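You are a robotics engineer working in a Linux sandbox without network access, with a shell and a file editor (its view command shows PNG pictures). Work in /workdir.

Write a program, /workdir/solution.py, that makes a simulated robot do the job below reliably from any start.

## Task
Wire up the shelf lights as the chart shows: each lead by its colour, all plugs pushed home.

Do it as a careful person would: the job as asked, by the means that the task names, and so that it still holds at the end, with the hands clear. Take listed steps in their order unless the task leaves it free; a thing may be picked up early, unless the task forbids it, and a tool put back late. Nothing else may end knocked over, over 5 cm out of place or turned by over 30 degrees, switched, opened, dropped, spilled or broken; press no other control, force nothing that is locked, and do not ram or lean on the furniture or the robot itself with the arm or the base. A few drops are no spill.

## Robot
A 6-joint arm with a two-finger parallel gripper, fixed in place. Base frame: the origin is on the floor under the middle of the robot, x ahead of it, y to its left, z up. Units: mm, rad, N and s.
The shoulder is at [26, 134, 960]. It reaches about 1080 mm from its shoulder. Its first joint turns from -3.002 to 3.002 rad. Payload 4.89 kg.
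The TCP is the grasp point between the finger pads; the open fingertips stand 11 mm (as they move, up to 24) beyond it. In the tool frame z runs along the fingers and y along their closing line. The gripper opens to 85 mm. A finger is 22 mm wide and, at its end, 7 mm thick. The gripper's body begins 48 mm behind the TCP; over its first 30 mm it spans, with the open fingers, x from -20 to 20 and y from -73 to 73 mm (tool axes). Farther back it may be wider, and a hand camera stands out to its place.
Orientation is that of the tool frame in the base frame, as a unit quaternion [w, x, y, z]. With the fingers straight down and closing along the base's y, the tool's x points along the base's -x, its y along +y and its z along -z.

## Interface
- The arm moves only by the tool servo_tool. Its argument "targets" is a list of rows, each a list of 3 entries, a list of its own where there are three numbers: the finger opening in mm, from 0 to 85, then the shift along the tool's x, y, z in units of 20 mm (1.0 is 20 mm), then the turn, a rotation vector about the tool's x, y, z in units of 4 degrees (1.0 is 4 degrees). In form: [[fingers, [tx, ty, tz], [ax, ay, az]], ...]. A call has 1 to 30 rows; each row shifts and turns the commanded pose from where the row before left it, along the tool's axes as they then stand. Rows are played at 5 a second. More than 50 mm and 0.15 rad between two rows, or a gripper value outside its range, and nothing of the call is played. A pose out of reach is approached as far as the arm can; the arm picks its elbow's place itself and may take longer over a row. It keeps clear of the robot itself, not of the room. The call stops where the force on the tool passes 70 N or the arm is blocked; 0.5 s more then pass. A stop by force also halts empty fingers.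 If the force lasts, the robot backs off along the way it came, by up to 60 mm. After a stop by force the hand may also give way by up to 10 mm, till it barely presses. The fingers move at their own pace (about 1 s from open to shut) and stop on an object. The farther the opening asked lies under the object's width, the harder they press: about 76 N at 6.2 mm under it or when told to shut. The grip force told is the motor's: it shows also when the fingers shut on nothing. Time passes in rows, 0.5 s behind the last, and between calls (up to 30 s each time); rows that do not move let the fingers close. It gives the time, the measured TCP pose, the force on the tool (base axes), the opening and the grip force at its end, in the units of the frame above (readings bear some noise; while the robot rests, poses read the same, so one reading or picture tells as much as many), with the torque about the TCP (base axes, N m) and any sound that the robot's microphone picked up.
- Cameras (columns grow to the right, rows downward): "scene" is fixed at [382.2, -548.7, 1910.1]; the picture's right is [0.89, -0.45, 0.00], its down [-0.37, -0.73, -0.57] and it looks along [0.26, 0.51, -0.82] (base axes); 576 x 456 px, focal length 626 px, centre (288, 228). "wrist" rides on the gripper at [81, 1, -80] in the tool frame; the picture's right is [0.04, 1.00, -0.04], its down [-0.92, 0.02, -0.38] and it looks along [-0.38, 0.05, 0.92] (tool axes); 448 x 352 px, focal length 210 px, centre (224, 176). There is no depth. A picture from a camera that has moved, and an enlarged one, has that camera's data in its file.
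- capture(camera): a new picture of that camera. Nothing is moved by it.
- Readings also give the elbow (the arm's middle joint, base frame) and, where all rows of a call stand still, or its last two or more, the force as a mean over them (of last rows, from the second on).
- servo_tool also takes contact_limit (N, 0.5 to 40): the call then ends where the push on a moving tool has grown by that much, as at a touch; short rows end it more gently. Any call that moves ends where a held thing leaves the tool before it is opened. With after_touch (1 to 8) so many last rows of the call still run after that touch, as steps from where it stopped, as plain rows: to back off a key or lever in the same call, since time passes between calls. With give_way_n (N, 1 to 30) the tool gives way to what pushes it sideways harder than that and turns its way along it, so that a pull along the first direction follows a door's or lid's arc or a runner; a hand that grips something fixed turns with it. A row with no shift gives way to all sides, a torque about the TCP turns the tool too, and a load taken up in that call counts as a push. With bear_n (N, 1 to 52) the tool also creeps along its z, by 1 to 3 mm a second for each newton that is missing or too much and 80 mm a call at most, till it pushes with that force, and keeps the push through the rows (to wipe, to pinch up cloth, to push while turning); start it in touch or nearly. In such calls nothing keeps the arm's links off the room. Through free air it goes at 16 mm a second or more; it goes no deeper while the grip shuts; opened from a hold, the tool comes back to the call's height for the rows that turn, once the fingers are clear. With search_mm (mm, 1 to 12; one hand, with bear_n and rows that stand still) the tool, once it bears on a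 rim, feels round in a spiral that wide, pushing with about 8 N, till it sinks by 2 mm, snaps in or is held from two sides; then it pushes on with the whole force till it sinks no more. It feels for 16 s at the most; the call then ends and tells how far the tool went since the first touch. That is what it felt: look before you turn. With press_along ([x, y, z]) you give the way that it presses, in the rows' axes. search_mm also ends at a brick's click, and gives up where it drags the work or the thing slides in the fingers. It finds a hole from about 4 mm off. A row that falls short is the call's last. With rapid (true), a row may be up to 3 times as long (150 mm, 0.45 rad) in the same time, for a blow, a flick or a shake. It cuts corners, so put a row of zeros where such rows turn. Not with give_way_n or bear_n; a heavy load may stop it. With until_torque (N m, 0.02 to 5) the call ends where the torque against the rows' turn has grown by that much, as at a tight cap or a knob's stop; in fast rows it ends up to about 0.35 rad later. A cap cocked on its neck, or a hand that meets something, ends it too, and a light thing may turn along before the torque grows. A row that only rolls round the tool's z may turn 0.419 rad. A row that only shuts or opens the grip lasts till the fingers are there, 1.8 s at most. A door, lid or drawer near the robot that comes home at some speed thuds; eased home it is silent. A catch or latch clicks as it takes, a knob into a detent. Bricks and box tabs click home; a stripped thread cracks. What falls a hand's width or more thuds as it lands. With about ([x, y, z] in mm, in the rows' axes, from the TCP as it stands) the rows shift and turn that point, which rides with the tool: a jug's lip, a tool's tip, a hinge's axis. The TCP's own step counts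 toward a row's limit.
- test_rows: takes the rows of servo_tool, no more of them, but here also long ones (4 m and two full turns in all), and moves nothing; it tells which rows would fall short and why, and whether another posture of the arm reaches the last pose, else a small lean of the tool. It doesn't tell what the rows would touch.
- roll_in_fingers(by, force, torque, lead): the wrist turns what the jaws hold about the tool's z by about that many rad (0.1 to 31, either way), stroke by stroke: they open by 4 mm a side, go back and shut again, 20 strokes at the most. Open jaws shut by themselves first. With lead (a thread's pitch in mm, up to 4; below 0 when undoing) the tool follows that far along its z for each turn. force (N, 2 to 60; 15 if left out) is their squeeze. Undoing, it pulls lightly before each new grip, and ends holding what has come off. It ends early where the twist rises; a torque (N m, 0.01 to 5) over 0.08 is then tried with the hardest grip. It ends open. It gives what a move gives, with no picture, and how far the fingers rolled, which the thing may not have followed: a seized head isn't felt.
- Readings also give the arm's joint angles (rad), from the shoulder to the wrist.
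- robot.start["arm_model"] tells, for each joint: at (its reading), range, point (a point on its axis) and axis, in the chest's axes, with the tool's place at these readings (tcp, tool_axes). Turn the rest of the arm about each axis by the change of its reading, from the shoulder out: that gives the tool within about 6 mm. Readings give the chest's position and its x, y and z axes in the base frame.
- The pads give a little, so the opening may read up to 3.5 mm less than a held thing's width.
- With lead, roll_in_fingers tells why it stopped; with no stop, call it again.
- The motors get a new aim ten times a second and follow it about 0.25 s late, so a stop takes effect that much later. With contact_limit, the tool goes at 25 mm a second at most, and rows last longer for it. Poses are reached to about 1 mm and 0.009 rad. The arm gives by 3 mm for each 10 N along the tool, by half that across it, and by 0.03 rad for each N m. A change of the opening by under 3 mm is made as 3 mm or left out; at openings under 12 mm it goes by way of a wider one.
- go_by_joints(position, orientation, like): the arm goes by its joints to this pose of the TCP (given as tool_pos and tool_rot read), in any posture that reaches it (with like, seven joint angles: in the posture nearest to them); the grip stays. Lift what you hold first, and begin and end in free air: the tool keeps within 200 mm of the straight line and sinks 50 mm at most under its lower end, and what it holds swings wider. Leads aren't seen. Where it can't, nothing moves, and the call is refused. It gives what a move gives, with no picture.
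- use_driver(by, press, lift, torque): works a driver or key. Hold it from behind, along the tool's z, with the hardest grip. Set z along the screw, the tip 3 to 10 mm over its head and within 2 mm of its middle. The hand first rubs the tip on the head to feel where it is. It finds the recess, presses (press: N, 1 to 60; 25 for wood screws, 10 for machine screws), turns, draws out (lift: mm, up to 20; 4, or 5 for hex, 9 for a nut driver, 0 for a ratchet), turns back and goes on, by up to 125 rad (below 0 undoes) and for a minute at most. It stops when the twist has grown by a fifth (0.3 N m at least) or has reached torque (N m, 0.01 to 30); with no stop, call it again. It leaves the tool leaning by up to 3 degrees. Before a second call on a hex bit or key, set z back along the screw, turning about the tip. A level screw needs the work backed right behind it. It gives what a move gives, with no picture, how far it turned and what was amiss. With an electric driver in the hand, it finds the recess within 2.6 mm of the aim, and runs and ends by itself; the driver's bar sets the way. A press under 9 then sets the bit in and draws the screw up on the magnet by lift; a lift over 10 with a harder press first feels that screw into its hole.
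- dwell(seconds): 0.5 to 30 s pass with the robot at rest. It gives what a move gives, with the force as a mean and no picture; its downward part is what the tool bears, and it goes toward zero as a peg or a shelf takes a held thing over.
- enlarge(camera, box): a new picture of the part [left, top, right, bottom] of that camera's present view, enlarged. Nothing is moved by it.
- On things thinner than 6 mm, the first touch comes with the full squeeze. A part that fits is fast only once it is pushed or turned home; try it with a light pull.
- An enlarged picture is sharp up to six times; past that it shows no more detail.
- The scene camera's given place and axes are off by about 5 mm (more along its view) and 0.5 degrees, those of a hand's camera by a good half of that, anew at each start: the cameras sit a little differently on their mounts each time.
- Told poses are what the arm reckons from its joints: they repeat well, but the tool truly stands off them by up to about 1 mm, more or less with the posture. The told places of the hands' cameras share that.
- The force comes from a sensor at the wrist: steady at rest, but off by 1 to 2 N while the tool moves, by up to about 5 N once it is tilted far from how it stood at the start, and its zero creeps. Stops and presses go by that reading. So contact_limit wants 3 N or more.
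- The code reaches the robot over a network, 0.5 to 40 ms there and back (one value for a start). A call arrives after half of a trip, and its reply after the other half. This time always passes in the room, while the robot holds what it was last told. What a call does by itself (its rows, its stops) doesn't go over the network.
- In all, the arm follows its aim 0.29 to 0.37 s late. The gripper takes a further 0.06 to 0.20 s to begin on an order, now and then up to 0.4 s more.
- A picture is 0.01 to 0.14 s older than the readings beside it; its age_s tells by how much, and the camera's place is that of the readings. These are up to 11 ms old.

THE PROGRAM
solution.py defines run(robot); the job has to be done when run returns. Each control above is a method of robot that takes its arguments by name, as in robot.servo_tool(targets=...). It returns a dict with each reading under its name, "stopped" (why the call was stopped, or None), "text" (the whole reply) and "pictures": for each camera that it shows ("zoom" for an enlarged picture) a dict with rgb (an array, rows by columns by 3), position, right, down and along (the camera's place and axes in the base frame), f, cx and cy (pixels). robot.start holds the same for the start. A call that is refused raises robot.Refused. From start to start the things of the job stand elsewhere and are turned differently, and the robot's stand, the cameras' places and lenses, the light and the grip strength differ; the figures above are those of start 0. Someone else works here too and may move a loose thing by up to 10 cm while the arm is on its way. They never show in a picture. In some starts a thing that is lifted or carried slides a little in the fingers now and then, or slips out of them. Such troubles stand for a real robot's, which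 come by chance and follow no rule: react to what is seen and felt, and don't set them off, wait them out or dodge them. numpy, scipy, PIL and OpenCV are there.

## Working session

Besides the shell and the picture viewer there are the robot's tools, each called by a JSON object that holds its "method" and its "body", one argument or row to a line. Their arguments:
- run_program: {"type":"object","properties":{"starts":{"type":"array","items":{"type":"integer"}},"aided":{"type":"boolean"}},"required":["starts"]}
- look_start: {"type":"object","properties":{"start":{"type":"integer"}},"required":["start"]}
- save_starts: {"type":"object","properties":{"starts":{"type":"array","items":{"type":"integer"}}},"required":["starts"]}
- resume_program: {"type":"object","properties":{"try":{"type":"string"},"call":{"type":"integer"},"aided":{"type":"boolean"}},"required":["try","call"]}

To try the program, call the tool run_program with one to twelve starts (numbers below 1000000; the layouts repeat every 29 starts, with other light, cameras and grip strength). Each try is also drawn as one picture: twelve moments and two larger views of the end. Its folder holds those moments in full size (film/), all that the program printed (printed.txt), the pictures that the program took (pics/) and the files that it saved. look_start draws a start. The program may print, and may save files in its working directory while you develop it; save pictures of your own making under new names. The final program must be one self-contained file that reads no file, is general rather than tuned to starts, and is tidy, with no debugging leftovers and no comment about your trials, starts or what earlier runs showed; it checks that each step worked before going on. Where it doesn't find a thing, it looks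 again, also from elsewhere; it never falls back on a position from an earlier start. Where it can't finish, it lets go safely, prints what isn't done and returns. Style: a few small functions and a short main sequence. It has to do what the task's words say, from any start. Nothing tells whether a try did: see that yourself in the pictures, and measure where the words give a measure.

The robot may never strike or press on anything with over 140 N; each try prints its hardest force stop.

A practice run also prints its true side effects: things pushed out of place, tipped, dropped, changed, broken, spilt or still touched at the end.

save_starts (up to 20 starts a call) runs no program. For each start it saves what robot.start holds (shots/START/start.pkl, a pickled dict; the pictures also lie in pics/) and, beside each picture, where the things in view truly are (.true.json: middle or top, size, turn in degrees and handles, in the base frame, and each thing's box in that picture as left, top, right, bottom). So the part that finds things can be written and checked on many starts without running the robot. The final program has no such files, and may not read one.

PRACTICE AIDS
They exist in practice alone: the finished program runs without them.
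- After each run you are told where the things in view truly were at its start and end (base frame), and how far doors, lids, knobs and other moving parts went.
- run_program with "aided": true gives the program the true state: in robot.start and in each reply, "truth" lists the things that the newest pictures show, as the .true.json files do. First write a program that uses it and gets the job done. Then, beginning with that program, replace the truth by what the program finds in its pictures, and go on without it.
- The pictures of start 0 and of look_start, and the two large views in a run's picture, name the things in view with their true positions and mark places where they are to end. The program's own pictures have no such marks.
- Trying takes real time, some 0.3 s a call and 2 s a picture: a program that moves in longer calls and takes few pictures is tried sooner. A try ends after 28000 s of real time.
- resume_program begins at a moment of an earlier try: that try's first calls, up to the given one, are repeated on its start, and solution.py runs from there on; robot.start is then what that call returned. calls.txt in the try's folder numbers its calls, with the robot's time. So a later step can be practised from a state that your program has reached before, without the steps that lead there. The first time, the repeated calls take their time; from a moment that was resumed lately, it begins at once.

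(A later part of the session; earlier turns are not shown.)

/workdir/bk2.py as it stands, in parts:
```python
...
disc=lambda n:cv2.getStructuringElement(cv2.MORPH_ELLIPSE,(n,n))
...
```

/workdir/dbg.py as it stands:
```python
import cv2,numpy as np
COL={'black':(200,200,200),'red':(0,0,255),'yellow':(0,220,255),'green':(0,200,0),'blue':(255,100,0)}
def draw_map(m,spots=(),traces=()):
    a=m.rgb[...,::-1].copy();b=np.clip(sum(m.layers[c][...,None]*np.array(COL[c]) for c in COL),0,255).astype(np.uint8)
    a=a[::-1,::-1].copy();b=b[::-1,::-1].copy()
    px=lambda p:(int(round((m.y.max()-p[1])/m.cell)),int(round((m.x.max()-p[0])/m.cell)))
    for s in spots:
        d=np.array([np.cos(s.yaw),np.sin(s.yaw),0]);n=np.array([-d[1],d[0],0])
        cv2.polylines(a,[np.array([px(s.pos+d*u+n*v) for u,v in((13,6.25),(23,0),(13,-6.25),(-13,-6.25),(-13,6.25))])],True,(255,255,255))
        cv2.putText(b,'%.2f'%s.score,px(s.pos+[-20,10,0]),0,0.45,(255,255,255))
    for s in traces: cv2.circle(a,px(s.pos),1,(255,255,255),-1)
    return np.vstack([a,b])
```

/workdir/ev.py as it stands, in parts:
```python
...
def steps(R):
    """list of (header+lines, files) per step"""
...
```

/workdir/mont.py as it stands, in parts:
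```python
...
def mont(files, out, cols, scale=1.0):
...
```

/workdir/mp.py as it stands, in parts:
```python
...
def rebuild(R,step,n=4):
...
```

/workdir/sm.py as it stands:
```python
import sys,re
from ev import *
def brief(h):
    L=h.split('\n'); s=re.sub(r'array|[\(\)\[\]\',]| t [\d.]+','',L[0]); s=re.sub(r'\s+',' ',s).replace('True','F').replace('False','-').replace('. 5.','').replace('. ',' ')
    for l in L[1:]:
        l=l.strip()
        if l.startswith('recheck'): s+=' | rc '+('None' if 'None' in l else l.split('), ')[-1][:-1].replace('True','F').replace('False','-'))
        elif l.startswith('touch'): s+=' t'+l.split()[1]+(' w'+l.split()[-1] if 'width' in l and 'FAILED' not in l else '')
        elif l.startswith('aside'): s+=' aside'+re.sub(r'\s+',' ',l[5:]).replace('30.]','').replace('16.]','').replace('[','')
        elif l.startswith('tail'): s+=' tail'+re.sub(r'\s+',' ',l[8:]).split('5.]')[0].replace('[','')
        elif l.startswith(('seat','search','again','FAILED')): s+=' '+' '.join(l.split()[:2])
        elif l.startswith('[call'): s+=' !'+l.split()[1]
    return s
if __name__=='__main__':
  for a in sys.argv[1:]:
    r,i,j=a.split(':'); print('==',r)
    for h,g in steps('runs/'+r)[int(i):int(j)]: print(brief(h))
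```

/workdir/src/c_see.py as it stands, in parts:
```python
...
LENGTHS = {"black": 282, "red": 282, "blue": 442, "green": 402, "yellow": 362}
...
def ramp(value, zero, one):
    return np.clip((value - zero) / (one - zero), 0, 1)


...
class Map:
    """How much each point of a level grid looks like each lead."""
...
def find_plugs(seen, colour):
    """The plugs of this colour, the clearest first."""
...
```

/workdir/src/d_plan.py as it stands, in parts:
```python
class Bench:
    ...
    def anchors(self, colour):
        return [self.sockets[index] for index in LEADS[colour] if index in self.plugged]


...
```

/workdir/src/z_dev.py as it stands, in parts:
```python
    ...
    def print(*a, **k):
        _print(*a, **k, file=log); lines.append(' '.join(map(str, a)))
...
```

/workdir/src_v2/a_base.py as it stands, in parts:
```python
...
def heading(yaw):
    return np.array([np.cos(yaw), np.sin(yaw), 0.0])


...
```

```bash
cd /workdir && python3 - <<'E'
from bk2 import *
from dbg import draw_map
ims=[]
for R,k,n,d,g,c,ok,e in D:
    m=S.Map((e,-300),(70,915),5,1.0)
    l=S.ramp(np.minimum(d,0.5)+2*np.clip(g,-0.4,0.4),0.55,0.8)*(1-cv2.dilate(c,disc(5)))
    m.layers['black']=cv2.morphologyEx(l.astype(np.float32),cv2.MORPH_CLOSE,disc(7))*ok
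    P=[p for p in S.find_plugs(m,'black') if n==2 or np.hypot(p.pos[0],p.pos[1]-671)>45]
    if len(P)<n or P[n-1].score<0.7:
        m.rgb=rebuild('runs/'+R,k)[1].rgb; im=draw_map(m,P); y=int(915-(P[n-1].pos[1] if len(P)>=n else 480 if n==1 else -50))
        h=im.shape[0]//2; im=np.vstack([im[70:h,y-90:y+90],im[h+70:,y-90:y+90]]); cv2.putText(im,R[9:]+' %d'%k,(3,15),0,0.5,(255,255,255)); ims.append(im)
mont(ims[:10],'v/a.png',10,1)
E
```

```text
(no output)
```

View /workdir/v/a.png

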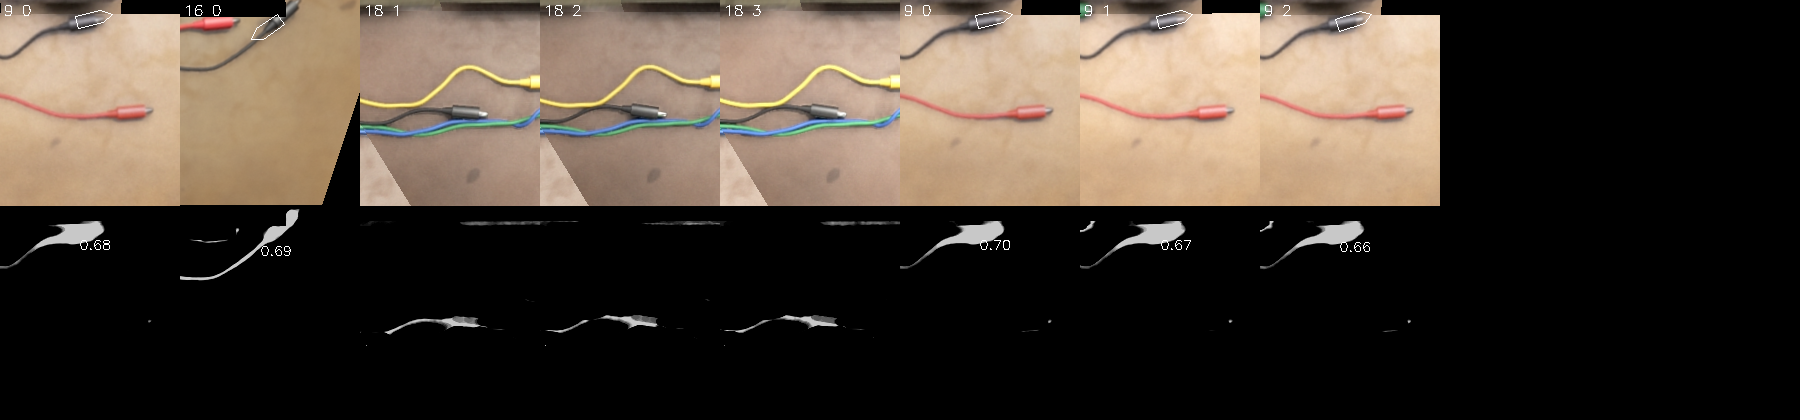

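```bash
cd /workdir && cat > land.py <<'E'
from mp import *
from ev import steps
import re,sys
num=lambda s:[float(x) for x in re.findall(r'-?\d+\.?\d*',s)]
T,A={},[]
for R in sorted(sum((glob.glob('runs/%s*'%a) for a in sys.argv[1:]),[])):
    st=steps(R)
    for k,(h,g) in enumerate(st[:16]):
        if k+1>=len(st) or 'FAILED' in h or "'" not in h.split('\n')[0]: continue
        c=h.split("'")[1]; L=[l.strip() for l in h.split('\n')]
        t=[l for l in L if l.startswith('tail')]; a=[l for l in L if l.startswith('aside')]
        if not t and not a: continue
        b,m=rebuild(R,k+1); an=b.anchors(c)
        P=[p for p in S.find_plugs(m,c) if all(np.hypot(*(p.pos-q)[:2])>45 for q in an) and p.pos[1]>-250]
        if not P: continue
        if t:
            v=num(t[0]); p=P[0]; w=np.sign(an[0][1]-v[1])
            T.setdefault(c,[]).append('%d,%d>%d,%d'%(np.clip(v[0]+25,-125,-65),w*(v[4]-an[0][1]),p.pos[0],w*(an[0][1]-p.pos[1])))
        else:
            v=num(a[0]); beh=float(L[0].split(',')[-3]); aim=np.array(v[:3])+beh*S.heading(v[3]); p=min(P,key=lambda p:np.linalg.norm(p.pos-aim))
            A.append((round(S.LENGTHS[c]-np.hypot(*(aim-an[0])[:2])) if an else 999,c[:3],int(beh),int(np.hypot(*(p.pos-aim)[:2])),round(S.LENGTHS[c]-np.hypot(*(p.pos-an[0])[:2])) if an else 0))
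print('lane,end>x,dy')
for c in T: print(c,' '.join(sorted(T[c])))
print('slack colour behind miss slack2');print('; '.join(' '.join(map(str,a)) for a in sorted(A)))
E
python3 land.py 027 029
```

```text
lane,end>x,dy
black -109,14>-135,216 -125,12>-164,196 -65,10>-104,230 -65,11>-83,204 -65,13>-165,190 -65,14>-101,214 -65,14>-112,202 -65,14>-112,202 -70,14>-88,225 -70,14>-89,225 -72,14>-119,215 -74,14>-119,208 -74,14>-67,221 -76,14>-116,199 -77,12>-120,210 -80,14>-140,191 -88,14>-128,195
red -104,36>-82,220 -107,38>-130,211 -108,17>-90,208 -117,44>-159,192 -120,60>-120,211 -125,50>-116,226 -125,50>-159,198 -125,56>-139,213 -125,73>-107,190 -65,13>-100,212 -65,17>-120,211 -65,18>-131,197 -65,33>-91,211 -65,42>-62,212 -73,23>-121,200 -83,26>-93,221 -86,27>-83,226
blue -125,102>-121,347 -125,31>-104,365 -125,31>-127,373 -125,31>-129,375 -125,31>-137,375 -125,31>-141,366 -125,32>-139,371 -125,49>-115,388 -125,55>-152,369 -125,69>-175,337 -125,88>-151,375 -125,89>-156,323 -65,26>-135,374 -65,35>-137,370 -65,36>-69,368 -70,70>-143,365 -71,15>-102,381 -90,61>-149,367
green -115,29>-183,320 -125,130>-90,315 -125,131>-115,285 -125,80>-139,314 -125,80>-28,301 -125,81>-88,332 -125,82>-120,319 -125,82>-126,335 -125,82>-139,326 -125,82>-171,321 -125,83>-104,304 -125,83>-129,334 -125,83>-35,298 -65,86>-141,335 -65,93>-72,305 -65,97>-45,320 -66,100>-17,310
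yellow -125,140>-104,236 -125,142>-101,237 -125,142>-109,244 -125,142>-110,244 -125,142>-118,222 -125,142>-128,238 -125,142>-130,242 -125,142>-139,241 -125,142>-140,240 -125,143>-124,235 -125,143>-95,193 -125,144>-136,251 -79,19>-56,301
slack colour behind miss slack2
29 red 0 2 30; 31 blu 0 15 46; 32 red 0 1 34; 41 blu 0 1 43; 45 red 0 6 51; 51 bla 0 1 52; 63 bla 0 2 66; 68 red 0 3 65; 70 bla 42 24 47; 70 blu 0 3 67; 72 blu 0 1 74; 78 blu 42 5 84; 78 gre 0 6 73; 87 bla 0 22 65; 88 bla 0 28 59; 91 bla 0 2 90; 91 bla 0 27 65; 101 red 0 1 100; 105 bla 0 28 77; 111 bla 72 23 88; 111 red 66 70 41; 112 gre 0 1 111; 112 gre 42 4 115; 113 bla 78 29 85; 114 bla 0 1 113; 116 bla 0 48 71; 116 red 0 6 110; 116 red 0 26 89; 116 yel 42 3 115; 122 red 0 65 172; 130 red 0 60 170; 133 red 150 44 161; 137 red 0 6 135; 211 gre 186 167 106; 999 bla 0 0 0; 999 blu 0 1 0; 999 blu 0 1 0; 999 blu 48 5 0; 999 gre 0 0 0; 999 gre 0 1 0; 999 gre 0 1 0; 999 gre 0 12 0; 999 gre 0 13 0; 999 gre 0 13 0; 999 gre 42 1 0; 999 gre 42 2 0; 999 gre 42 11 0; 999 gre 54 4 0; 999 gre 82 26 0; 999 gre 144 28 0; 999 gre 186 294 0; 999 gre 202 23 0; 999 red 0 0 0; 999 red 0 0 0; 999 red 0 1 0; 999 red 0 1 0; 999 red 42 2 0; 999 red 90 5 0; 999 red 114 10 0; 999 red 198 8 0; 999 yel 0 1 0; 999 yel 42 2 0; 999 yel 42 3 0; 999 yel 48 3 0; 999 yel 48 8 0; 999 yel 48 11 0; 999 yel 132 5 0; 999 yel 192 18 0
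```

```bash
cd /workdir && for s in 6 9 11 12 13 16 17 19 20; do python3 sm.py 029_start$s:0:40 | grep -E "==|FAILED|search|again|!" ; done; python3 sm.py 029_start15:9:60 | grep -v "\-2[6-9][0-9] " | head -14; grep -A22 "^0 t" runs/029_start15/log.txt | cut -c1-100 | sed -n 5,16p
```

```text
== 029_start6
7 red -102 529 3.64 192.0 - 1.2 | rc None FAILED take
== 029_start9
== 029_start11
5 red -145 220 1.88 0.0 F 0.0 | rc 0.99, F t0.0 w12.5 tail -72. 278.  !214 search snap seat 2
14 yellow -106 558 5.07 42.0 - 1.0 | rc None FAILED take
19 yellow -113 592 4.71 78.0 - 1.0 | rc None FAILED take
22 yellow -135 593 5.01 48.0 - 1.0 | rc None FAILED take
== 029_start12
12 green -104 248 1.13 186.0 - 1.0 | rc 1.0, - t-0.1 w3.2 aside -75. 70.  1.79 !391
15 yellow -119 422 1.0 0.0 F 0.2 | rc 0.97, F t0.1 w12.9 !483 seat 4 seat 0 seat 1 seat 2 seat 3 !497 again 3 seat 4 seat 5 seat 6 seat 7 seat 8 seat 9
== 029_start13
== 029_start16
1 black -120 460 4.97 0.0 F 0.7 | rc 0.88, F t3.3 w13.2 aside -64. 490.  4.95 !119
6 red -133 487 4.17 150.0 - 1.0 | rc 0.93, - t-0.0 w3.2 aside -64. 610.  -2.08 !238
8 red -96 512 4.87 42.0 - 1.2 | rc None FAILED take
== 029_start17
0 black -169 189 1.65 0.0 F 0.1 | rc 0.88, F t-0.3 w12.2 tail -99. 412.  !89 !95 search snap seat 0
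11 yellow -74 469 5.14 42.0 - 1.0 | rc 1.0, - t-0.1 w2.5 aside -95. 520.  -1.17 !380
== 029_start19
3 red -117 312 4.78 0.0 F 0.3 | rc 0.96, F t-0.4 w12.8 seat 3 again 3
9 green -108 59 5.08 48.0 - 1.0 | rc None FAILED take
11 green -109 87 4.96 78.0 - 1.0 | rc None FAILED take
== 029_start20
== 029_start15
9 red -159 340 4.41 0.0 F 3.1 | rc 0.98, F t-0.0 w12.2 seat 3
12 blue -88 302 4.68 0.0 F 3.3 | rc 0.99, F t3.2 w12.2 aside -74. 330.  4.67
13 blue -72 331 4.69 0.0 F 3.0 | rc 0.99, F t-0.1 w12.2 tail -84. 398.  seat 9
14 blue -69 369 1.34 0.0 F 3.1 | rc 1.0, F t0.1 w12.9 seat 6
15 green -73 116 4.94 0.0 F 3.0 | rc 0.99, F t-0.0 w12.2 tail -152. 412.  seat 8
16 green -126 436 1.57 0.0 F 3.3 | rc 0.99, F t0.2 w12.2 seat 5
17 yellow -54 572 4.95 174.0 - 4.0 | rc 1.0, - t-0.0 w2.8 aside -184. 690.  -0.75
18 yellow -98 548 5.09 0.0 F 3.0 | rc 0.97, F t-0.0 w12.2 tail -152. 412.  seat 7
19 yellow -130 422 1.07 0.0 F 3.0 | rc 0.92, F t-0.1 w13.6 seat 4
   push snap True -0.2 [-14.4  -7.5   2.9] 12.2
   seat 0 [ 0.5 -3.8  0. ] -0.18 0.8
   again 0 6.3
      press False 8.0 [-8.  -0.8  2. ] 6.3 0.23
      press False 7.8 [-14.3  -2.    2.7] 6.3 0.23
      press False 7.8 [-21.8  -3.9   2.4] 6.3 0.22
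      press False 7.8 [-29.9  -4.6   2.2] 6.3 0.21
      press False 7.8 [-36.9  -6.1   3.3] 6.3 0.21
      press False 7.9 [-45.1  -6.5   3.3] 6.3 0.2
      press False 7.9 [-49.7  -6.2   3.6] 6.3 0.19
1 t 181.4 ('black', array([-166.,  481.,    5.]), 4.6, 0.0, True, 0.7)
   recheck (array([-165.2,  478.5,    6.2]), array([4.6, 0. , 0. ]), 0.87, True)
```

```bash
cd /workdir && ls && wc -l src/* && cat src/a_base.py src/b_survey.py
```

```text
bk.py
bk2.py
build.sh
dbg.py
ed.py
ev.py
hx.py
hx.txt
land.py
lib0.py
mont.py
mp.py
ov.py
pics
runs
shots
sm.py
solution.py
src
src_v1
src_v2
st.py
start0
t1.py
t2.py
t3.py
t4.py
t5.py
t6.py
tc.py
v
  123 src/a_base.py
  147 src/b_survey.py
  144 src/c_see.py
  238 src/d_plan.py
  271 src/e_act.py
   18 src/x_exp.py
   40 src/z_dev.py
  981 total
"""Wire the shelf lights: find the sockets, then pick up each plug and push it home."""
from dataclasses import dataclass, replace

import cv2
import numpy as np
from scipy import ndimage
from scipy.optimize import least_squares
from scipy.spatial.transform import Rotation

UP = np.array([0.0, 0.0, 1.0])


def unit(v):
    return v / np.linalg.norm(v, axis=-1, keepdims=True)


def heading(yaw):
    return np.array([np.cos(yaw), np.sin(yaw), 0.0])


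def wrap(angle, near=0.0):
    return near + (angle - near + np.pi) % (2 * np.pi) - np.pi


def tool_axes(angles):
    """Fingers down, facing along yaw, rolled about that heading and pitched forward."""
    yaw, pitch, roll = angles
    return Rotation.from_euler("ZXY", [yaw, roll, -pitch]).as_matrix() * [-1, 1, -1]


class Arm:
    """Moves the tool in a level frame of choice; orientations are (yaw, pitch, roll)."""

    def __init__(self, robot):
        self.robot, self.opening, self.reply, self.heard_snap = robot, 85.0, robot.start, False
        self.shoulder = np.add(robot.start["chest position"], robot.start["arm_model"]["point"][0])
        self.set_frame(np.zeros(3), 0.0)

    def set_frame(self, origin, yaw):
        self.origin, self.frame = origin, Rotation.from_euler("z", yaw).as_matrix()
        self.note(self.reply)

    def note(self, reply):
        self.reply, self.width = reply, reply["grip_width"]
        self.pos = (reply["tool_pos"] - self.origin) @ self.frame
        self.force = reply["wrist_force"] @ self.frame
        self.axes = self.frame.T @ Rotation.from_quat(np.roll(reply["tool_rot"], -1)).as_matrix()
        yaw, roll, pitch = Rotation.from_matrix(self.axes * [-1, 1, -1]).as_euler("ZXY")
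        self.angles = self.unwound(self.pos, (yaw, -pitch, roll))

    def posture(self, pos, angles):
        """For a pose: the arm's bearing, its stretch and the cosine of its last joint's angle."""
        axes = tool_axes(angles)
        wrist = pos - 242 * axes[:, 2] - (self.shoulder - self.origin) @ self.frame
        bearing = np.arctan2(wrist[1], wrist[0]) - np.arcsin(min(1, 134 / np.hypot(*wrist[:2])))
        across = heading(bearing + np.pi / 2)
        link = unit(np.cross(axes[:, 2], across))
        return bearing, np.linalg.norm(wrist - 100 * link - 134 * across), -axes[:, 0] @ link

    def reaches(self, pos, angles):
        _, stretch, twist = self.posture(pos, angles)
        return 200 < stretch < 803 and twist > np.cos(2.9)

    def unwound(self, pos, angles):
        return np.array([wrap(angles[0], self.posture(pos, angles)[0]), *angles[1:]])

    def rows(self, pos, angles, step, turn):
        shift, twist = pos - self.pos, self.unwound(pos, angles) - self.angles
        count = int(max(np.linalg.norm(shift) / step, np.linalg.norm(twist) / turn)) + 1
        axes = [tool_axes(self.angles + twist * i / count) for i in range(count + 1)]
        return [[self.opening, list(a.T @ shift / count / 20),
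                 list(Rotation.from_matrix(a.T @ b).as_rotvec(degrees=True) / 4)]
                for a, b in zip(axes, axes[1:])]

    def move(self, pos, angles=None, step=40.0, rest=2, **options):
        """Go straight to the pose; False if something stopped the move."""
        rows = self.rows(pos, self.angles if angles is None else angles, step, 0.11)
        rows += [[self.opening, [0, 0, 0], [0, 0, 0]]] * rest
        for i in range(0, len(rows), 30):
            self.note(self.robot.servo_tool(targets=rows[i:i + 30], **options))
            self.heard_snap |= "snap" in self.reply["text"].partition("heard:")[2].split("\n")[0]
            if self.reply["stopped"]:
                return False
        return True

    def grip(self, opening):
        self.opening = float(opening)
        self.move(self.pos)


@dataclass
class View:
    """A wrist picture; the columns of axes are its right, down and along."""
    rgb: np.ndarray
    pos: np.ndarray
    axes: np.ndarray
    f: float
    centre: np.ndarray

    def corrected(self, error):
        return replace(self, pos=self.pos + self.axes @ error[:3],
                       axes=self.axes @ Rotation.from_rotvec(error[3:] / 1000).as_matrix())

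    def in_frame(self, origin, frame):
        return replace(self, pos=(self.pos - origin) @ frame, axes=frame.T @ self.axes)

    def project(self, points):
        local = (points - self.pos) @ self.axes
        return self.centre + self.f * local[..., :2] / np.maximum(local[..., 2:], 1)

    def on_level(self, pixels, z):
        ray = (pixels - self.centre) / self.f @ self.axes[:, :2].T + self.axes[:, 2]
        return self.pos + ray * (z - self.pos[2]) / ray[..., 2:]

    def sample(self, points, image=None):
        return cv2.remap(self.rgb if image is None else image, self.project(points).astype(np.float32), None,
                         cv2.INTER_LINEAR, borderMode=cv2.BORDER_REPLICATE)


def view_of(picture):
    axes = np.column_stack([picture[name] for name in ("right", "down", "along")])
    return View(picture["rgb"], np.array(picture["position"]), axes, picture["f"],
                np.array([picture["cx"], picture["cy"]]) - 0.5)


class Camera:
    def __init__(self, robot, arm):
        self.robot, self.arm, self.error = robot, arm, np.zeros(6)
        self.mount = view_of(robot.start["pictures"]["wrist"]).in_frame(arm.pos, arm.axes)
        self.size = np.array(self.mount.rgb.shape[1::-1])

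    def aim(self, target, distance, *choices):
        """Put the target amid what the fingers leave free, in the first orientation that is in reach."""
        sight = self.mount.pos + distance * np.array([-0.2, 0, 0.98])
        poses = [(target - tool_axes(angles) @ sight, angles) for angles in choices]
        self.arm.move(*next((pose for pose in poses if self.arm.reaches(*pose)), poses[-1]))

    def pixels(self, points):
        return self.mount.corrected(self.error).project((points - self.arm.pos) @ self.arm.axes)

    def zoom(self, pixel, times):
        half = self.size / 2 / times
        pixel = np.clip(pixel, half, self.size - half)
        box = [int(round(v)) for v in (*(pixel - half), *(pixel + half))]
        view = view_of(self.robot.enlarge(camera="wrist", box=box)["pictures"]["zoom"])
        return view.corrected(self.error).in_frame(self.arm.origin, self.arm.frame)

    def shows(self, view, points):
        """Which points lie in the picture and not behind the nearly shut fingers."""
        pixels, ray = view.project(points), (points - view.pos) @ self.arm.axes
        ahead, aside = -ray[..., 0] / ray[..., 2], np.abs(ray[..., 1] / ray[..., 2])
        return np.all((pixels > 0) & (pixels < self.size - 1), axis=-1) & (ahead < np.where(aside < 0.45, 0.56, 0.9))


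# The sockets from the left: supply out, switch in and out, splitter in and 1 to 3, lamps 1 to 3.
SOCKET_SPACING = np.array([671.0, 582, 538, 446, 398, 356, 314, 200, 100, 0])


def log_grey(rgb, blur):
    return np.log(cv2.GaussianBlur(rgb.astype(np.float32).mean(axis=2), (0, 0), blur) + 10)


def dark_dots(view, z):
    """Lone dark dots, as points on the level z, and their contrast."""
    grey, contrast = log_grey(view.rgb, 1.2), 0
    for radius in (6, 9):
        ring = cv2.circle(np.zeros((19, 19), np.uint8), (9, 9), radius, 1)
        low, high = cv2.erode(grey, ring), cv2.dilate(grey, ring)
        contrast = np.maximum(contrast, low - grey - 0.7 * (high - low))
    contrast = cv2.GaussianBlur(contrast, (0, 0), 1.5)
    rows, cols = np.nonzero((contrast == ndimage.maximum_filter(contrast, 11)) & (contrast > 0.05))
    return view.on_level(np.column_stack([cols, rows]), z), contrast[rows, cols]


def socket_row(views, z):
    """The sockets of the splitter and the lamps as they appear on the level z, or None."""
    dots, contrast = (np.concatenate(part) for part in zip(*(dark_dots(view, z) for view in views)))
    best, best_score = None, 0
    for first in dots:
        for last in dots:
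            length = np.linalg.norm(first - last)
            if first[1] - last[1] < 0.7 * length or not 280 < length < 700:
                continue
            row = last + np.outer(SOCKET_SPACING[3:] / SOCKET_SPACING[3], first - last)
            gaps = np.linalg.norm(row[:, None] - dots, axis=2)
            hit = gaps.min(axis=1) < 0.012 * length
            score = contrast[gaps.argmin(axis=1)[hit]].sum()
            if hit.sum() >= 6 and score > best_score:
                best, best_score = row, score
    return best


def sight_row(camera, target, distance, angles):
    camera.aim(target, distance, angles)
    row = camera.pixels(target)[1]
    views = [camera.zoom([column, row], 2) for column in (0, camera.size[0])]
    return views[0].pos, socket_row(views, target[2])


def find_sockets(robot, camera):
    """Search for the sockets from place to place; each time two sightings agree, give their rough places."""
    scene = view_of(robot.start["pictures"]["scene"])
    middle = scene.on_level(scene.centre, robot.start["chest position"][2] - 180)
    for shift in ((100, -70), (100, -200), (100, 60), (200, -100), (20, -100), (180, 40), (180, -240)):
        eye, row = sight_row(camera, middle + [*shift, 0], 370, (0, 0.65, 0))
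        if row is None:
            continue
        yaw = np.arctan2(row[-1, 0] - row[0, 0], row[0, 1] - row[-1, 1])
        eye2, row2 = sight_row(camera, row[2], 340, (yaw - 0.4, 0.85, 0))
        if row2 is None:
            continue
        rays, rays2 = (row - eye) / (row - eye)[:, 2:], (row2 - eye2) / (row2 - eye2)[:, 2:]
        rise = np.sum((row2 - row) * (rays - rays2)) / np.sum((rays - rays2) ** 2)
        row, row2 = row + rise * rays, row2 + rise * rays2
        if np.abs(row - row2).max() < 10:
            yield row2[-1] + np.outer(SOCKET_SPACING / SOCKET_SPACING[3], row2[0] - row2[-1])


def socket_pixel(view, guess, left):
    """The pixel of the socket's round rim near the guess, or None."""
    steps = np.arange(-110, 111) * 0.125
    grid = guess + steps[None, :, None] * left + steps[:, None, None] * UP
    slope = np.array(np.gradient(log_grey(view.sample(grid), 1.2)))
    slope /= np.linalg.norm(slope, axis=0) + 0.015
    offset = np.mgrid[-32:33, -32:33]
    distance = np.linalg.norm(offset, axis=0) + 1e-9
    score = 0
    for radius in range(21, 28):
        ring = np.exp(-(distance - radius) ** 2 / 2)
        score = np.maximum(score, sum(cv2.filter2D(s, -1, o / distance * ring / ring.sum())
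                                      for s, o in zip(slope, offset)))
    return view.project(grid.reshape(-1, 3)[score.argmax()]) if score.max() > 0.55 else None


def adjust(sightings, sockets):
    """Fit the camera's mounting error and the sockets, which lie in a level line, to the sightings."""
    def misfit(x):
        points = sockets + x[6:].reshape(-1, 3)
        forward = np.cross(unit(points[0] - points[-1]), UP)
        spread = points - points.mean(axis=0)
        seen = [(view.corrected(x[:6]).project(points[i]) - pixel) * np.linalg.norm(points[i] - view.pos) / view.f
                for i, view, pixel in sightings]
        return np.concatenate([*seen, spread @ UP, spread @ forward, 0.08 * x[:3], 0.04 * x[3:6], 0.005 * x[6:]])

    fit = least_squares(misfit, np.zeros(6 + sockets.size), loss="soft_l1", f_scale=0.3)
    good = np.linalg.norm(fit.fun[:2 * len(sightings)].reshape(-1, 2), axis=1) < 1
    counts = np.bincount([s[0] for s, ok in zip(sightings, good) if ok], minlength=len(sockets))
    print('\nBA',fit.x[:6],counts,len(good)-good.sum(),np.median(abs(fit.fun[:2*len(good)])),abs(fit.x[6:]).reshape(-1,3).max(0)) #DEV
    return fit.x[:6], sockets + fit.x[6:].reshape(-1, 3), counts


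def measure_sockets(camera, sockets):
    """Look at every socket from several sides; this also calibrates the camera."""
    left = unit(sockets[0] - sockets[-1])
    yaw = np.arctan2(-left[0], left[1])
    sightings = []
    for index, turn, pitch in ((4, 0, 0.85), (1, 0.5, 0.4), (1, 0, 0.85), (1, -0.4, 0.7), (4, -0.9, 0.35),
                               (5, 0, 0.25), (5, 0.9, 0.35), (8, -0.6, 0.5), (8, 0, 0.85), (9, 0.4, 0.5)):
        camera.aim(sockets[index], 190, (yaw + turn, pitch, 0))
        for i, (socket, pixel) in enumerate(zip(sockets, camera.pixels(sockets))):
            if np.linalg.norm(socket - sockets[index]) < 170 and np.all((pixel > 12) & (pixel < camera.size - 12)):
                view = camera.zoom(pixel, 6)
                found = socket_pixel(view, socket, left)
                if found is not None:
                    sightings.append((i, view, found))
    error, sockets, counts = adjust(sightings, sockets)
    if counts.min() < 1 or counts.sum() < 18:
        return None
    camera.error = error
    return sockets
```

```bash
cd /workdir && cat src/c_see.py
```

```text
# From here on, places are in the bench frame: its origin is on the table under the socket of lamp 3,
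# x points into the sockets and y runs to the left along the rail.
RAIL_ENDS = (-45, 762)
BOX_HEIGHT, SOCKET_HEIGHT = 58.0, 35.0
PLUG_RADIUS, BODY_HALF, PIN_LENGTH, CABLE = 6.25, 13.0, 9.5, 4.3
# The chart: each colour's two sockets in the order of plugging, and the lead's length from plug to plug.
LEADS = {"black": (0, 1), "red": (2, 3), "blue": (9, 6), "green": (8, 5), "yellow": (7, 4)}
LENGTHS = {"black": 282, "red": 282, "blue": 442, "green": 402, "yellow": 362}


def patch(along, across, spacing=1.0):
    """Points that fill a rectangle and its mirror image across the x axis."""
    a, b = (np.linspace(*span, int((span[1] - span[0]) / spacing) + 1) for span in (along, across))
    return np.array([(x, side * y, 0) for x in a for y in b for side in (1, -1)])


def turned(points, yaw):
    return points @ Rotation.from_euler("z", yaw).as_matrix().T


def by_rail(points, margin):
    x, y = points[..., 0], points[..., 1]
    return (x > -margin) & (y > RAIL_ENDS[0] - margin) & (y < RAIL_ENDS[1] + margin)


def ramp(value, zero, one):
    return np.clip((value - zero) / (one - zero), 0, 1)


@dataclass
class Spot:
    """A plug's middle or a point of a cable, with the direction toward the lead's end."""
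    pos: np.ndarray
    yaw: float
    score: float = 1.0


class Map:
    """How much each point of a level grid looks like each lead."""

    def __init__(self, low, high, z, cell):
        self.cell = cell
        self.grid = np.stack(np.broadcast_arrays(*np.mgrid[low[0]:high[0]:cell, low[1]:high[1]:cell], z), axis=-1)
        self.x, self.y = self.grid[..., 0], self.grid[..., 1]
        self.layers = {colour: np.zeros(self.x.shape, np.float32) for colour in LEADS}
        self.range = np.full(self.x.shape, np.inf)
        self.rgb = np.zeros(self.grid.shape, np.uint8) #DEV

    def add(self, view, usable):
        if usable.sum() < 100:
            return
        rgb = view.sample(self.grid)
        distance = np.where(usable, np.linalg.norm(self.grid - view.pos, axis=2), np.inf)
        nearer = distance < self.range
        self.range[nearer] = distance[nearer]
        self.rgb[nearer] = rgb[nearer] #DEV
        rgb[~usable] = np.median(rgb[usable], axis=0)
        for colour, layer in colour_layers(rgb, self.cell).items():
            self.layers[colour][nearer] = layer[nearer]
        self.layers["black"][by_rail(self.grid, 12)] = 0  # the rail's shadow

    def read(self, layer, points):
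        cells = (points[..., :2] - self.grid[0, 0, :2]) / self.cell
        return ndimage.map_coordinates(layer, np.moveaxis(cells, -1, 0), order=1)


def colour_layers(rgb, cell):
    """Tell the leads by their hue and by how they stand out from the table round them."""
    def tones(image):
        log = np.log(cv2.GaussianBlur(image.astype(np.float32), (0, 0), 0.7) + 8)
        return np.array([log[..., 0] - log[..., 1], log[..., 1] - log[..., 2], log.max(axis=2)])

    def disc(size):
        return cv2.getStructuringElement(cv2.MORPH_ELLIPSE, (int(size / cell) | 1,) * 2)

    red, yellow, _ = own = tones(rgb)
    redder, yellower, lighter = own - tones(cv2.medianBlur(rgb, int(60 / cell) | 1))
    layers = {
        "red": ramp(redder, 0.12, 0.28) * ramp(red - yellow, 0, 0.15) * ramp(lighter + redder, -0.2, 0.1),
        "yellow": ramp(yellower, 0.12, 0.3) * ramp(yellow - red, 0, 0.15) * ramp(lighter + yellower, -0.05, 0.2)
        * ramp(red, -0.15, -0.07),
        "green": ramp(red, -0.08, -0.2) * ramp(redder, -0.12, -0.25) * ramp(yellow, -0.05, 0.05),
        "blue": ramp(red + yellow, -0.25, -0.45) * ramp(yellow, -0.05, -0.15),
    }
    glare = ramp(lighter - redder + 0.3 * yellower, 0.05, 0.13) * ramp(red, -0.12, -0.06) * ramp(yellow, -0.03, 0.03)
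    layers["yellow"] = np.maximum(layers["yellow"], glare * cv2.dilate(layers["yellow"], disc(17)))
    coloured = cv2.dilate(np.maximum.reduce(list(layers.values())), disc(5))
    greyer = np.clip(-redder - yellower, -0.4, 0.4)
    layers["black"] = ramp(np.minimum(-lighter, 0.7) + 1.5 * greyer, 0.6, 0.9) * (1 - coloured)
    return {colour: cv2.morphologyEx(layer, cv2.MORPH_CLOSE, disc(7)) for colour, layer in layers.items()}


# Parts of an outline with their weights: the colour is expected in some and not in the others.
PLUG_OUTLINE = [(patch((-12.5, 12.5), (0.75, 5.75), 1.25), 0.8), (patch((-21, -14), (0.5, 2.5)), 0.1),
                (patch((-34, -24), (0.5, 0.5)), 0.1), (patch((-12, 12), (7, 9), 2), -0.35),
                (patch((14, 18), (3.5, 6)), -0.15), (patch((-19, -15), (5, 6.5)), -0.1),
                (patch((16, 28), (0.5, 1.5)), -0.1)]
SEATED_OUTLINE = [(patch((-12.5, -1), (0.75, 5.75), 1.25), 0.7), (patch((-22.5, -14), (0.5, 2.5)), 0.3),
                  (patch((-12, -1), (7, 9), 2), -0.3), (patch((-20, -13.5), (5, 6.5)), -0.2),
                  (patch((-30, -23.5), (3, 4)), -0.1)]
CABLE_OUTLINE = [(patch((-12, 12), (0.5, 1.5)), 1.0), (patch((-12, 12), (3, 5)), -0.7)]


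def fit_outline(seen, colour, outline, pos, yaws, reach):
    """The best place for the outline within reach of pos, from coarse to fine."""
    points = np.concatenate([part for part, _ in outline])
    weights = np.concatenate([np.full(len(part), weight / len(part)) for part, weight in outline])
    for spread in (0.14, 0.05, 0.02, 0):
        places = pos + patch((-reach, reach), (0, reach), reach / 2)
        scores = np.array([seen.read(seen.layers[colour], places[:, None] + turned(points, yaw)) @ weights
                           for yaw in yaws])
        i, j = np.unravel_index(scores.argmax(), scores.shape)
        pos, yaws, reach = places[j], yaws[i] + np.linspace(-spread, spread, 5), reach / 2.5
    return Spot(pos, yaws[0], scores.max())


def find_plugs(seen, colour):
    """The plugs of this colour, the clearest first."""
    thick = cv2.GaussianBlur(seen.layers[colour], (0, 0), 5 / seen.cell)
    fits, plugs = [], []
    while thick.max() > 0.5 and len(fits) < 8:
        peak = seen.grid.reshape(-1, 3)[thick.argmax()]
        fits.append(fit_outline(seen, colour, PLUG_OUTLINE, peak, np.arange(24) * np.pi / 12, 6))
        thick[np.hypot(seen.x - peak[0], seen.y - peak[1]) < 22] = 0
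    for plug in sorted(fits, key=lambda fit: -fit.score):
        if plug.score > 0.62 and all(np.linalg.norm(plug.pos - other.pos) > 35 for other in plugs):
            plugs.append(plug)
    return plugs


def trace_cable(seen, colour, start):
    """Spots every 6 mm along the cable, backward from this one."""
    spots, reach, bends = [start], np.arange(2, 26, 2.0), np.linspace(-0.5, 0.5, 21)
    while len(spots) * 6 < LENGTHS[colour] - 48:
        last = spots[-1]
        ways = np.array([heading(last.yaw + bend) for bend in bends])
        scores = seen.read(seen.layers[colour], last.pos - reach[:, None, None] * ways).mean(axis=0)
        best = np.argmax(ndimage.gaussian_filter1d(scores, 1) - 0.3 * bends ** 2)
        if scores[best] < 0.15:
            break
        spots.append(Spot(last.pos - 6 * ways[best], last.yaw + bends[best], 1.5 * scores[best]))
    return spots
```

```bash
cd /workdir && cat src/d_plan.py
```

```text
class Bench:
    """What is known of the job: the sockets, which hold a plug, which snapped, and the grips tried."""

    def __init__(self, arm, camera, sockets):
        self.arm, self.camera = arm, camera
        self.plugged, self.snapped, self.gaps, self.tried = set(), set(), {}, []
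        left = sockets[0] - sockets[-1]
        arm.set_frame(np.array([*sockets[-1, :2], sockets[:, 2].mean() - SOCKET_HEIGHT]), np.arctan2(-left[0], left[1]))
        self.sockets = (sockets - arm.origin) @ arm.frame
        self.edge = self.find_edge()

    def look_down(self, target, distance, times, yaws=(0,), pitch=-0.15):
        self.camera.aim(target, distance, *((yaw, lean, 0) for lean in np.arange(pitch, 0.7, 0.15) for yaw in yaws))
        return self.camera.zoom(self.camera.pixels(target), times)

    def find_edge(self):
        """The x of the table's front edge: the strongest line along the rail."""
        view = self.look_down(np.array([-200.0, 250, 0]), 330, 1.3)
        grid = Map((-290, 80), (-120, 420), 0, 1.0).grid
        picture = np.log(view.sample(grid) + 10.0)
        change = np.linalg.norm(picture[6:] - picture[:-6], axis=2)
        return grid[3 + ndimage.gaussian_filter1d(np.percentile(change, 40, axis=1), 2).argmax(), 0, 0]

    def paint(self, seen, view):
        behind = seen.grid + (view.pos - seen.grid) * (BOX_HEIGHT - seen.grid[..., 2:]) / view.pos[2]
        free = (seen.x > self.edge + 3) & ~by_rail(seen.grid, 1) & ~by_rail(behind, 0)
        seen.add(view, free & self.camera.shows(view, seen.grid))

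    def overview(self, misses=0):
        """A map of the table before the rail; after misses it is taken from other places."""
        seen = Map((self.edge, -300), (70, 915), 5, 1.0)
        stations = [-20, 215, 450, 690] if misses % 2 == 0 else [-170, 100, 330, 570, 740]
        for y in stations[::1 if self.arm.pos[1] < 330 else -1]:
            self.paint(seen, self.look_down(np.array([-125.0 + 20 * (misses % 3), y, 0]), 340, 1.45))
        return seen

    def close_up(self, pos, *orientation):
        seen = Map(pos - 60, pos + 60, pos[2], 0.5)
        self.paint(seen, self.look_down(pos, 200, 2.4, *orientation))
        return seen

    def open_sockets(self, colour):
        return [index for index in LEADS[colour] if index not in self.plugged]

    def anchors(self, colour):
        return [self.sockets[index] for index in LEADS[colour] if index in self.plugged]


OPENING = 20.0
CARRY_HEIGHT = 50.0
HARDEST_PUSH = 57.0
PITCHES = (0, 0.12, 0.24, 0.36, 0.48)
FINGERTIPS = patch((-11, 11), (OPENING / 2, OPENING / 2 + 7), 1.75) + 24 * UP
# Points on the underside of the hand in the tool frame: fingertips, fingers, knuckles and camera.
HAND = np.concatenate([FINGERTIPS, patch((-11, 11), (23, 23), 2) + 14 * UP, patch((-20, 20), (0, 24), 8) - 14 * UP,
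                       patch((-14, 14), (36, 36), 7) - 20 * UP, patch((-14, 14), (42, 42), 7) - 27 * UP,
                       patch((62, 110), (0, 24), 8) - 64 * UP])


@dataclass
class Grip:
    """A way to take a lead: at its plug, or at its cable so far behind the plug."""
    colour: str
    spot: Spot
    behind: float
    pos: np.ndarray
    angles: tuple
    firm: bool
    cost: float
    leading: bool = True


def obstacle_heights(bench, seen, colour):
    """How high the other leads stand over each point of the map."""
    heights = np.zeros(seen.x.shape)
    for other in set(LEADS) - {colour}:
        layer = seen.layers[other]
        thick = ndimage.maximum_filter(cv2.GaussianBlur(layer, (0, 0), 4 / seen.cell), int(13 / seen.cell)) > 0.8
        height = np.where(thick, 2 * PLUG_RADIUS, CABLE)
        for anchor in bench.anchors(other):
            height = np.maximum(height, np.interp(np.hypot(seen.x, seen.y - anchor[1]), (50, 130), (42, 0)))
        heights = np.maximum(heights, height * (layer > 0.6))
    return heights


def free_room(bench, seen, colour):
    """The distance from each point of the map to another lead, the rail or the table's edge."""
    others = np.maximum.reduce([layer for other, layer in seen.layers.items() if other != colour])
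    taken = ndimage.binary_opening(others > 0.6) | by_rail(seen.grid, 35) | (seen.x < bench.edge + 20)
    return ndimage.distance_transform_edt(~taken & np.isfinite(seen.range)) * seen.cell


def grip_position(spot, angles):
    """The TCP's place with the fingertips on the table round the spot, clear of a plug's front."""
    axes, ahead = tool_axes(angles), heading(angles[0])
    tips = FINGERTIPS @ axes.T
    pos = spot.pos + ahead * (BODY_HALF - 3.5 - (tips @ ahead).max())
    upward = np.cross(ahead, axes[:, 1])
    return pos + upward * (-tips[:, 2].min() - pos[2]) / upward[2]


def socket_angles(bench, index, pitch):
    """The orientation in which a plug held at this pitch reaches the socket, or None."""
    held = (grip_position(Spot(PLUG_RADIUS * UP, 0), (0, pitch, 0)) - PLUG_RADIUS * UP) @ tool_axes((0, pitch, 0))
    choices = [(0, pitch, roll) for roll in (0, 0.12, 0.24, 0.36)]
    return next((a for a in choices if bench.arm.reaches(bench.sockets[index] - [8, 0, 0] + tool_axes(a) @ held, a)), None)


def plan_grip(bench, seen, heights, colour, spot, behind=0.0):
    """The best way to take the lead at this spot, or None. Only a firm grip will do for plugging in."""
    crossed = seen.read(heights, spot.pos + turned(patch((-14, 12), (0, 3)), spot.yaw)).mean() > 0.3
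    if crossed or spot.score < 0.6 or spot.pos[0] < bench.edge + 8:
        return None
    leans = [(pitch, roll) for pitch in PITCHES for roll in (0, 0.08, -0.08, 0.16, -0.16, 0.24, -0.24)]
    grips = []
    for flip in (0, np.pi):
        for pitch, roll in [(0, 0)] if behind else leans:
            angles = (spot.yaw + flip, pitch, roll)
            pos = grip_position(spot, angles)
            hand = pos + HAND @ tool_axes(angles).T
            tall = np.where(hand[:, 0] > 70, 300, BOX_HEIGHT) * by_rail(hand, 2)
            rest = (np.maximum(seen.read(heights, hand), tall) - hand[:, 2]).max()
            if rest + 17 * abs(roll) > (0.5 if behind else CABLE + 0.2) or not bench.arm.reaches(pos + 25 * UP, angles):
                continue
            firm = not (behind or flip or abs(roll) > 0.1) and \
                socket_angles(bench, bench.open_sockets(colour)[0], pitch) is not None
            cost = (not firm) + 0.7 * (rest > 0.5) + 0.5 * pitch + 2 * abs(roll) + 0.05 * flip
            grips.append(Grip(colour, spot, behind, pos, angles, firm, cost))
    return min(grips, key=lambda grip: grip.cost, default=None)


def hidden_ends(seen, colour, known):
    """The cable from each place on where it is lost from sight, apart from its known ends."""
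    labels, count = ndimage.label((seen.layers[colour] > 0.5) & ~by_rail(seen.grid, 25))
    if not count:
        return []
    piece = seen.grid[labels == 1 + np.bincount(labels.flat)[1:].argmax()]
    seed = fit_outline(seen, colour, CABLE_OUTLINE, piece[len(piece) // 5], np.arange(12) * np.pi / 12, 3)
    one, other = (trace_cable(seen, colour, Spot(seed.pos, seed.yaw + turn)) for turn in (0, np.pi))
    cables = [[replace(spot, yaw=spot.yaw + np.pi) for spot in a[::-1]] + b for a, b in ((one, other), (other, one))]
    return [cable for cable in cables if all(np.linalg.norm(cable[0].pos - end) > 65 for end in known)]


def loose_ends(bench, seen, colour):
    """For each loose end, the leading one first: its spots and how far they lie behind the plug."""
    anchors = bench.anchors(colour)
    plugs = [plug for plug in find_plugs(seen, colour)
             if all(np.hypot(*(plug.pos - anchor)[:2]) > 45 for anchor in anchors)][:2 - len(anchors)]
    ends = []
    for plug in plugs:
        cable = trace_cable(seen, colour, Spot(plug.pos - 24 * heading(plug.yaw), plug.yaw))
        ends.append([(plug, 0.0)] + [(spot, 24.0 + 6 * i) for i, spot in enumerate(cable) if 2 < i < 36])
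    if len(plugs) + len(anchors) < 2:
        for cable in hidden_ends(seen, colour, anchors + [plug.pos for plug in plugs]):
            unseen = np.clip(LENGTHS[colour] - 6 * len(cable), 40, 120)
            ends.append([(spot, unseen + 6 * i) for i, spot in enumerate(cable[:30])])
    first, second = bench.sockets[list(LEADS[colour]), 1]
    return sorted(ends, key=lambda end: (end[0][0].pos[0] > bench.edge + 15, end[0][0].pos[1] * (second - first)))


def lead_grips(bench, seen, colour, ends):
    """All ways to take this lead now. Its trailing plug may not be carried back past a plugged lead."""
    heights = obstacle_heights(bench, seen, colour)
    goal, taken = bench.sockets[bench.open_sockets(colour)[0], 1], bench.sockets[list(bench.plugged), 1]
    for end in ends:
        for grip in filter(None, (plan_grip(bench, seen, heights, colour, *place) for place in end)):
            if end is not ends[0]:
                barred = np.any((taken - goal) * (taken - grip.spot.pos[1]) < 0)
                grip = replace(grip, leading=False, firm=grip.firm and not barred, cost=grip.cost + 2.2 + 2 * barred)
            grip.cost += sum(1.2 for old in bench.tried if (old.colour, old.firm) == (colour, grip.firm)
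                             and np.linalg.norm(old.spot.pos - grip.spot.pos) < 20)
            yield grip


def gets_covered(bench, spot, colours):
    """Whether the spot lies by the rail where one of these leads will be plugged in over it."""
    spans = [bench.sockets[list(LEADS[colour]), 1] for colour in colours]
    return spot.pos[0] > -45 and any(span.min() - 40 < spot.pos[1] < span.max() + 40 for span in spans)


def choose_grip(bench, seen):
    """The next grip: first a plug that would be shut in, then a half-done lead, then the others in order."""
    colours = sorted((c for c in LEADS if bench.open_sockets(c)), key=lambda c: len(bench.open_sockets(c)))
    grips = []
    for rank, colour in enumerate(colours):
        ends = loose_ends(bench, seen, colour)
        urgent = ends and gets_covered(bench, ends[0][0][0], colours[:rank]) \
            and sum(old.colour == colour for old in bench.tried) < 4
        grips += [replace(grip, firm=False, cost=grip.cost - 5) if urgent else replace(grip, cost=grip.cost + 3 * rank)
                  for grip in lead_grips(bench, seen, colour, ends)]
    return min(grips, key=lambda grip: grip.cost, default=None)


def drag_route(bench, seen, grip):
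    """Places and yaws for a lead's first plug that leave its second one in free room, not beyond a plugged lead."""
    first, second = bench.sockets[list(LEADS[grip.colour]), 1]
    way, length = np.sign(first - second), LENGTHS[grip.colour]
    turning = seen.y + way * (length - 8)
    slack = length - 12 - np.hypot(seen.x, seen.y - first)
    score = np.minimum(free_room(bench, seen, grip.colour), 38) - np.maximum(0.06 * slack, -0.3 * slack)
    for y in bench.sockets[list(bench.plugged), 1]:
        score -= 30 * (way * (second - y) > 0) * (way * (seen.y - y) < 35)
    score[(turning > bench.sockets[0, 1] + 15) | (turning < -110)] = -np.inf
    best = np.unravel_index(score.argmax(), score.shape)
    lane, end = np.clip(seen.x[best] + 25, bench.edge + 85, -65), turning[best]
    start = grip.spot.pos[1] + way * min(80, 0.4 * way * (end - grip.spot.pos[1]))
    print('   tail aim', seen.grid[best], score[best].round(), 'end', end) #DEV
    stops = ((start, length / 3), (end - way * 30, length / 3), (end, CARRY_HEIGHT))
    return [(np.array([lane, y, z]), way * 1.45) for y, z in stops if way * (y - grip.spot.pos[1]) > 20]


def clear_places(bench, seen, grip):
    """Places and yaws to put the gripped spot down so that its plug lies free, the best first."""
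    spot, options = grip.spot, []
    hangs = (seen.layers[grip.colour][seen.x < bench.edge + 12] > 0.6).sum() > 12
    for place in seen.grid[25:int(-bench.edge) - 55:10, 200:-150:10].reshape(-1, 3):
        back = spot.pos - place
        travel = np.linalg.norm(back)
        if travel > 320 or (hangs and back[0] > 5 and place[0] < -70) or any(
                np.linalg.norm(place - anchor) > LENGTHS[grip.colour] - grip.behind - 25
                for anchor in bench.anchors(grip.colour)):
            continue
        cost = 0.06 * travel + (0 if grip.leading else 0.3 * abs(place[0] - 0.6 * bench.edge))
        for yaw in [np.arctan2(back[1], back[0])] if grip.behind else spot.yaw + np.linspace(-1, 1, 5):
            bend, overhang = abs(wrap(yaw - spot.yaw)), max(0, bench.edge + 30 - place[0] + 90 * np.cos(yaw))
            if bend < 1.4 and travel > 0.8 * grip.behind:
                options.append((place, yaw, cost + 4 * bend + 0.2 * overhang))
    loops = sum((seen.layers[c] for c in LEADS if not bench.open_sockets(c)), np.zeros(seen.x.shape))
    room = np.minimum(free_room(bench, seen, grip.colour), 32)

    def worth(option):
        place, yaw, cost = option
        snags = seen.read(loops, np.linspace(spot.pos, place, 100)).max() > 0.6
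        return seen.read(room, place[None] + grip.behind * heading(yaw))[0] - cost - 20 * snags

    return [option[:2] for option in sorted(options, key=worth, reverse=True)]
```

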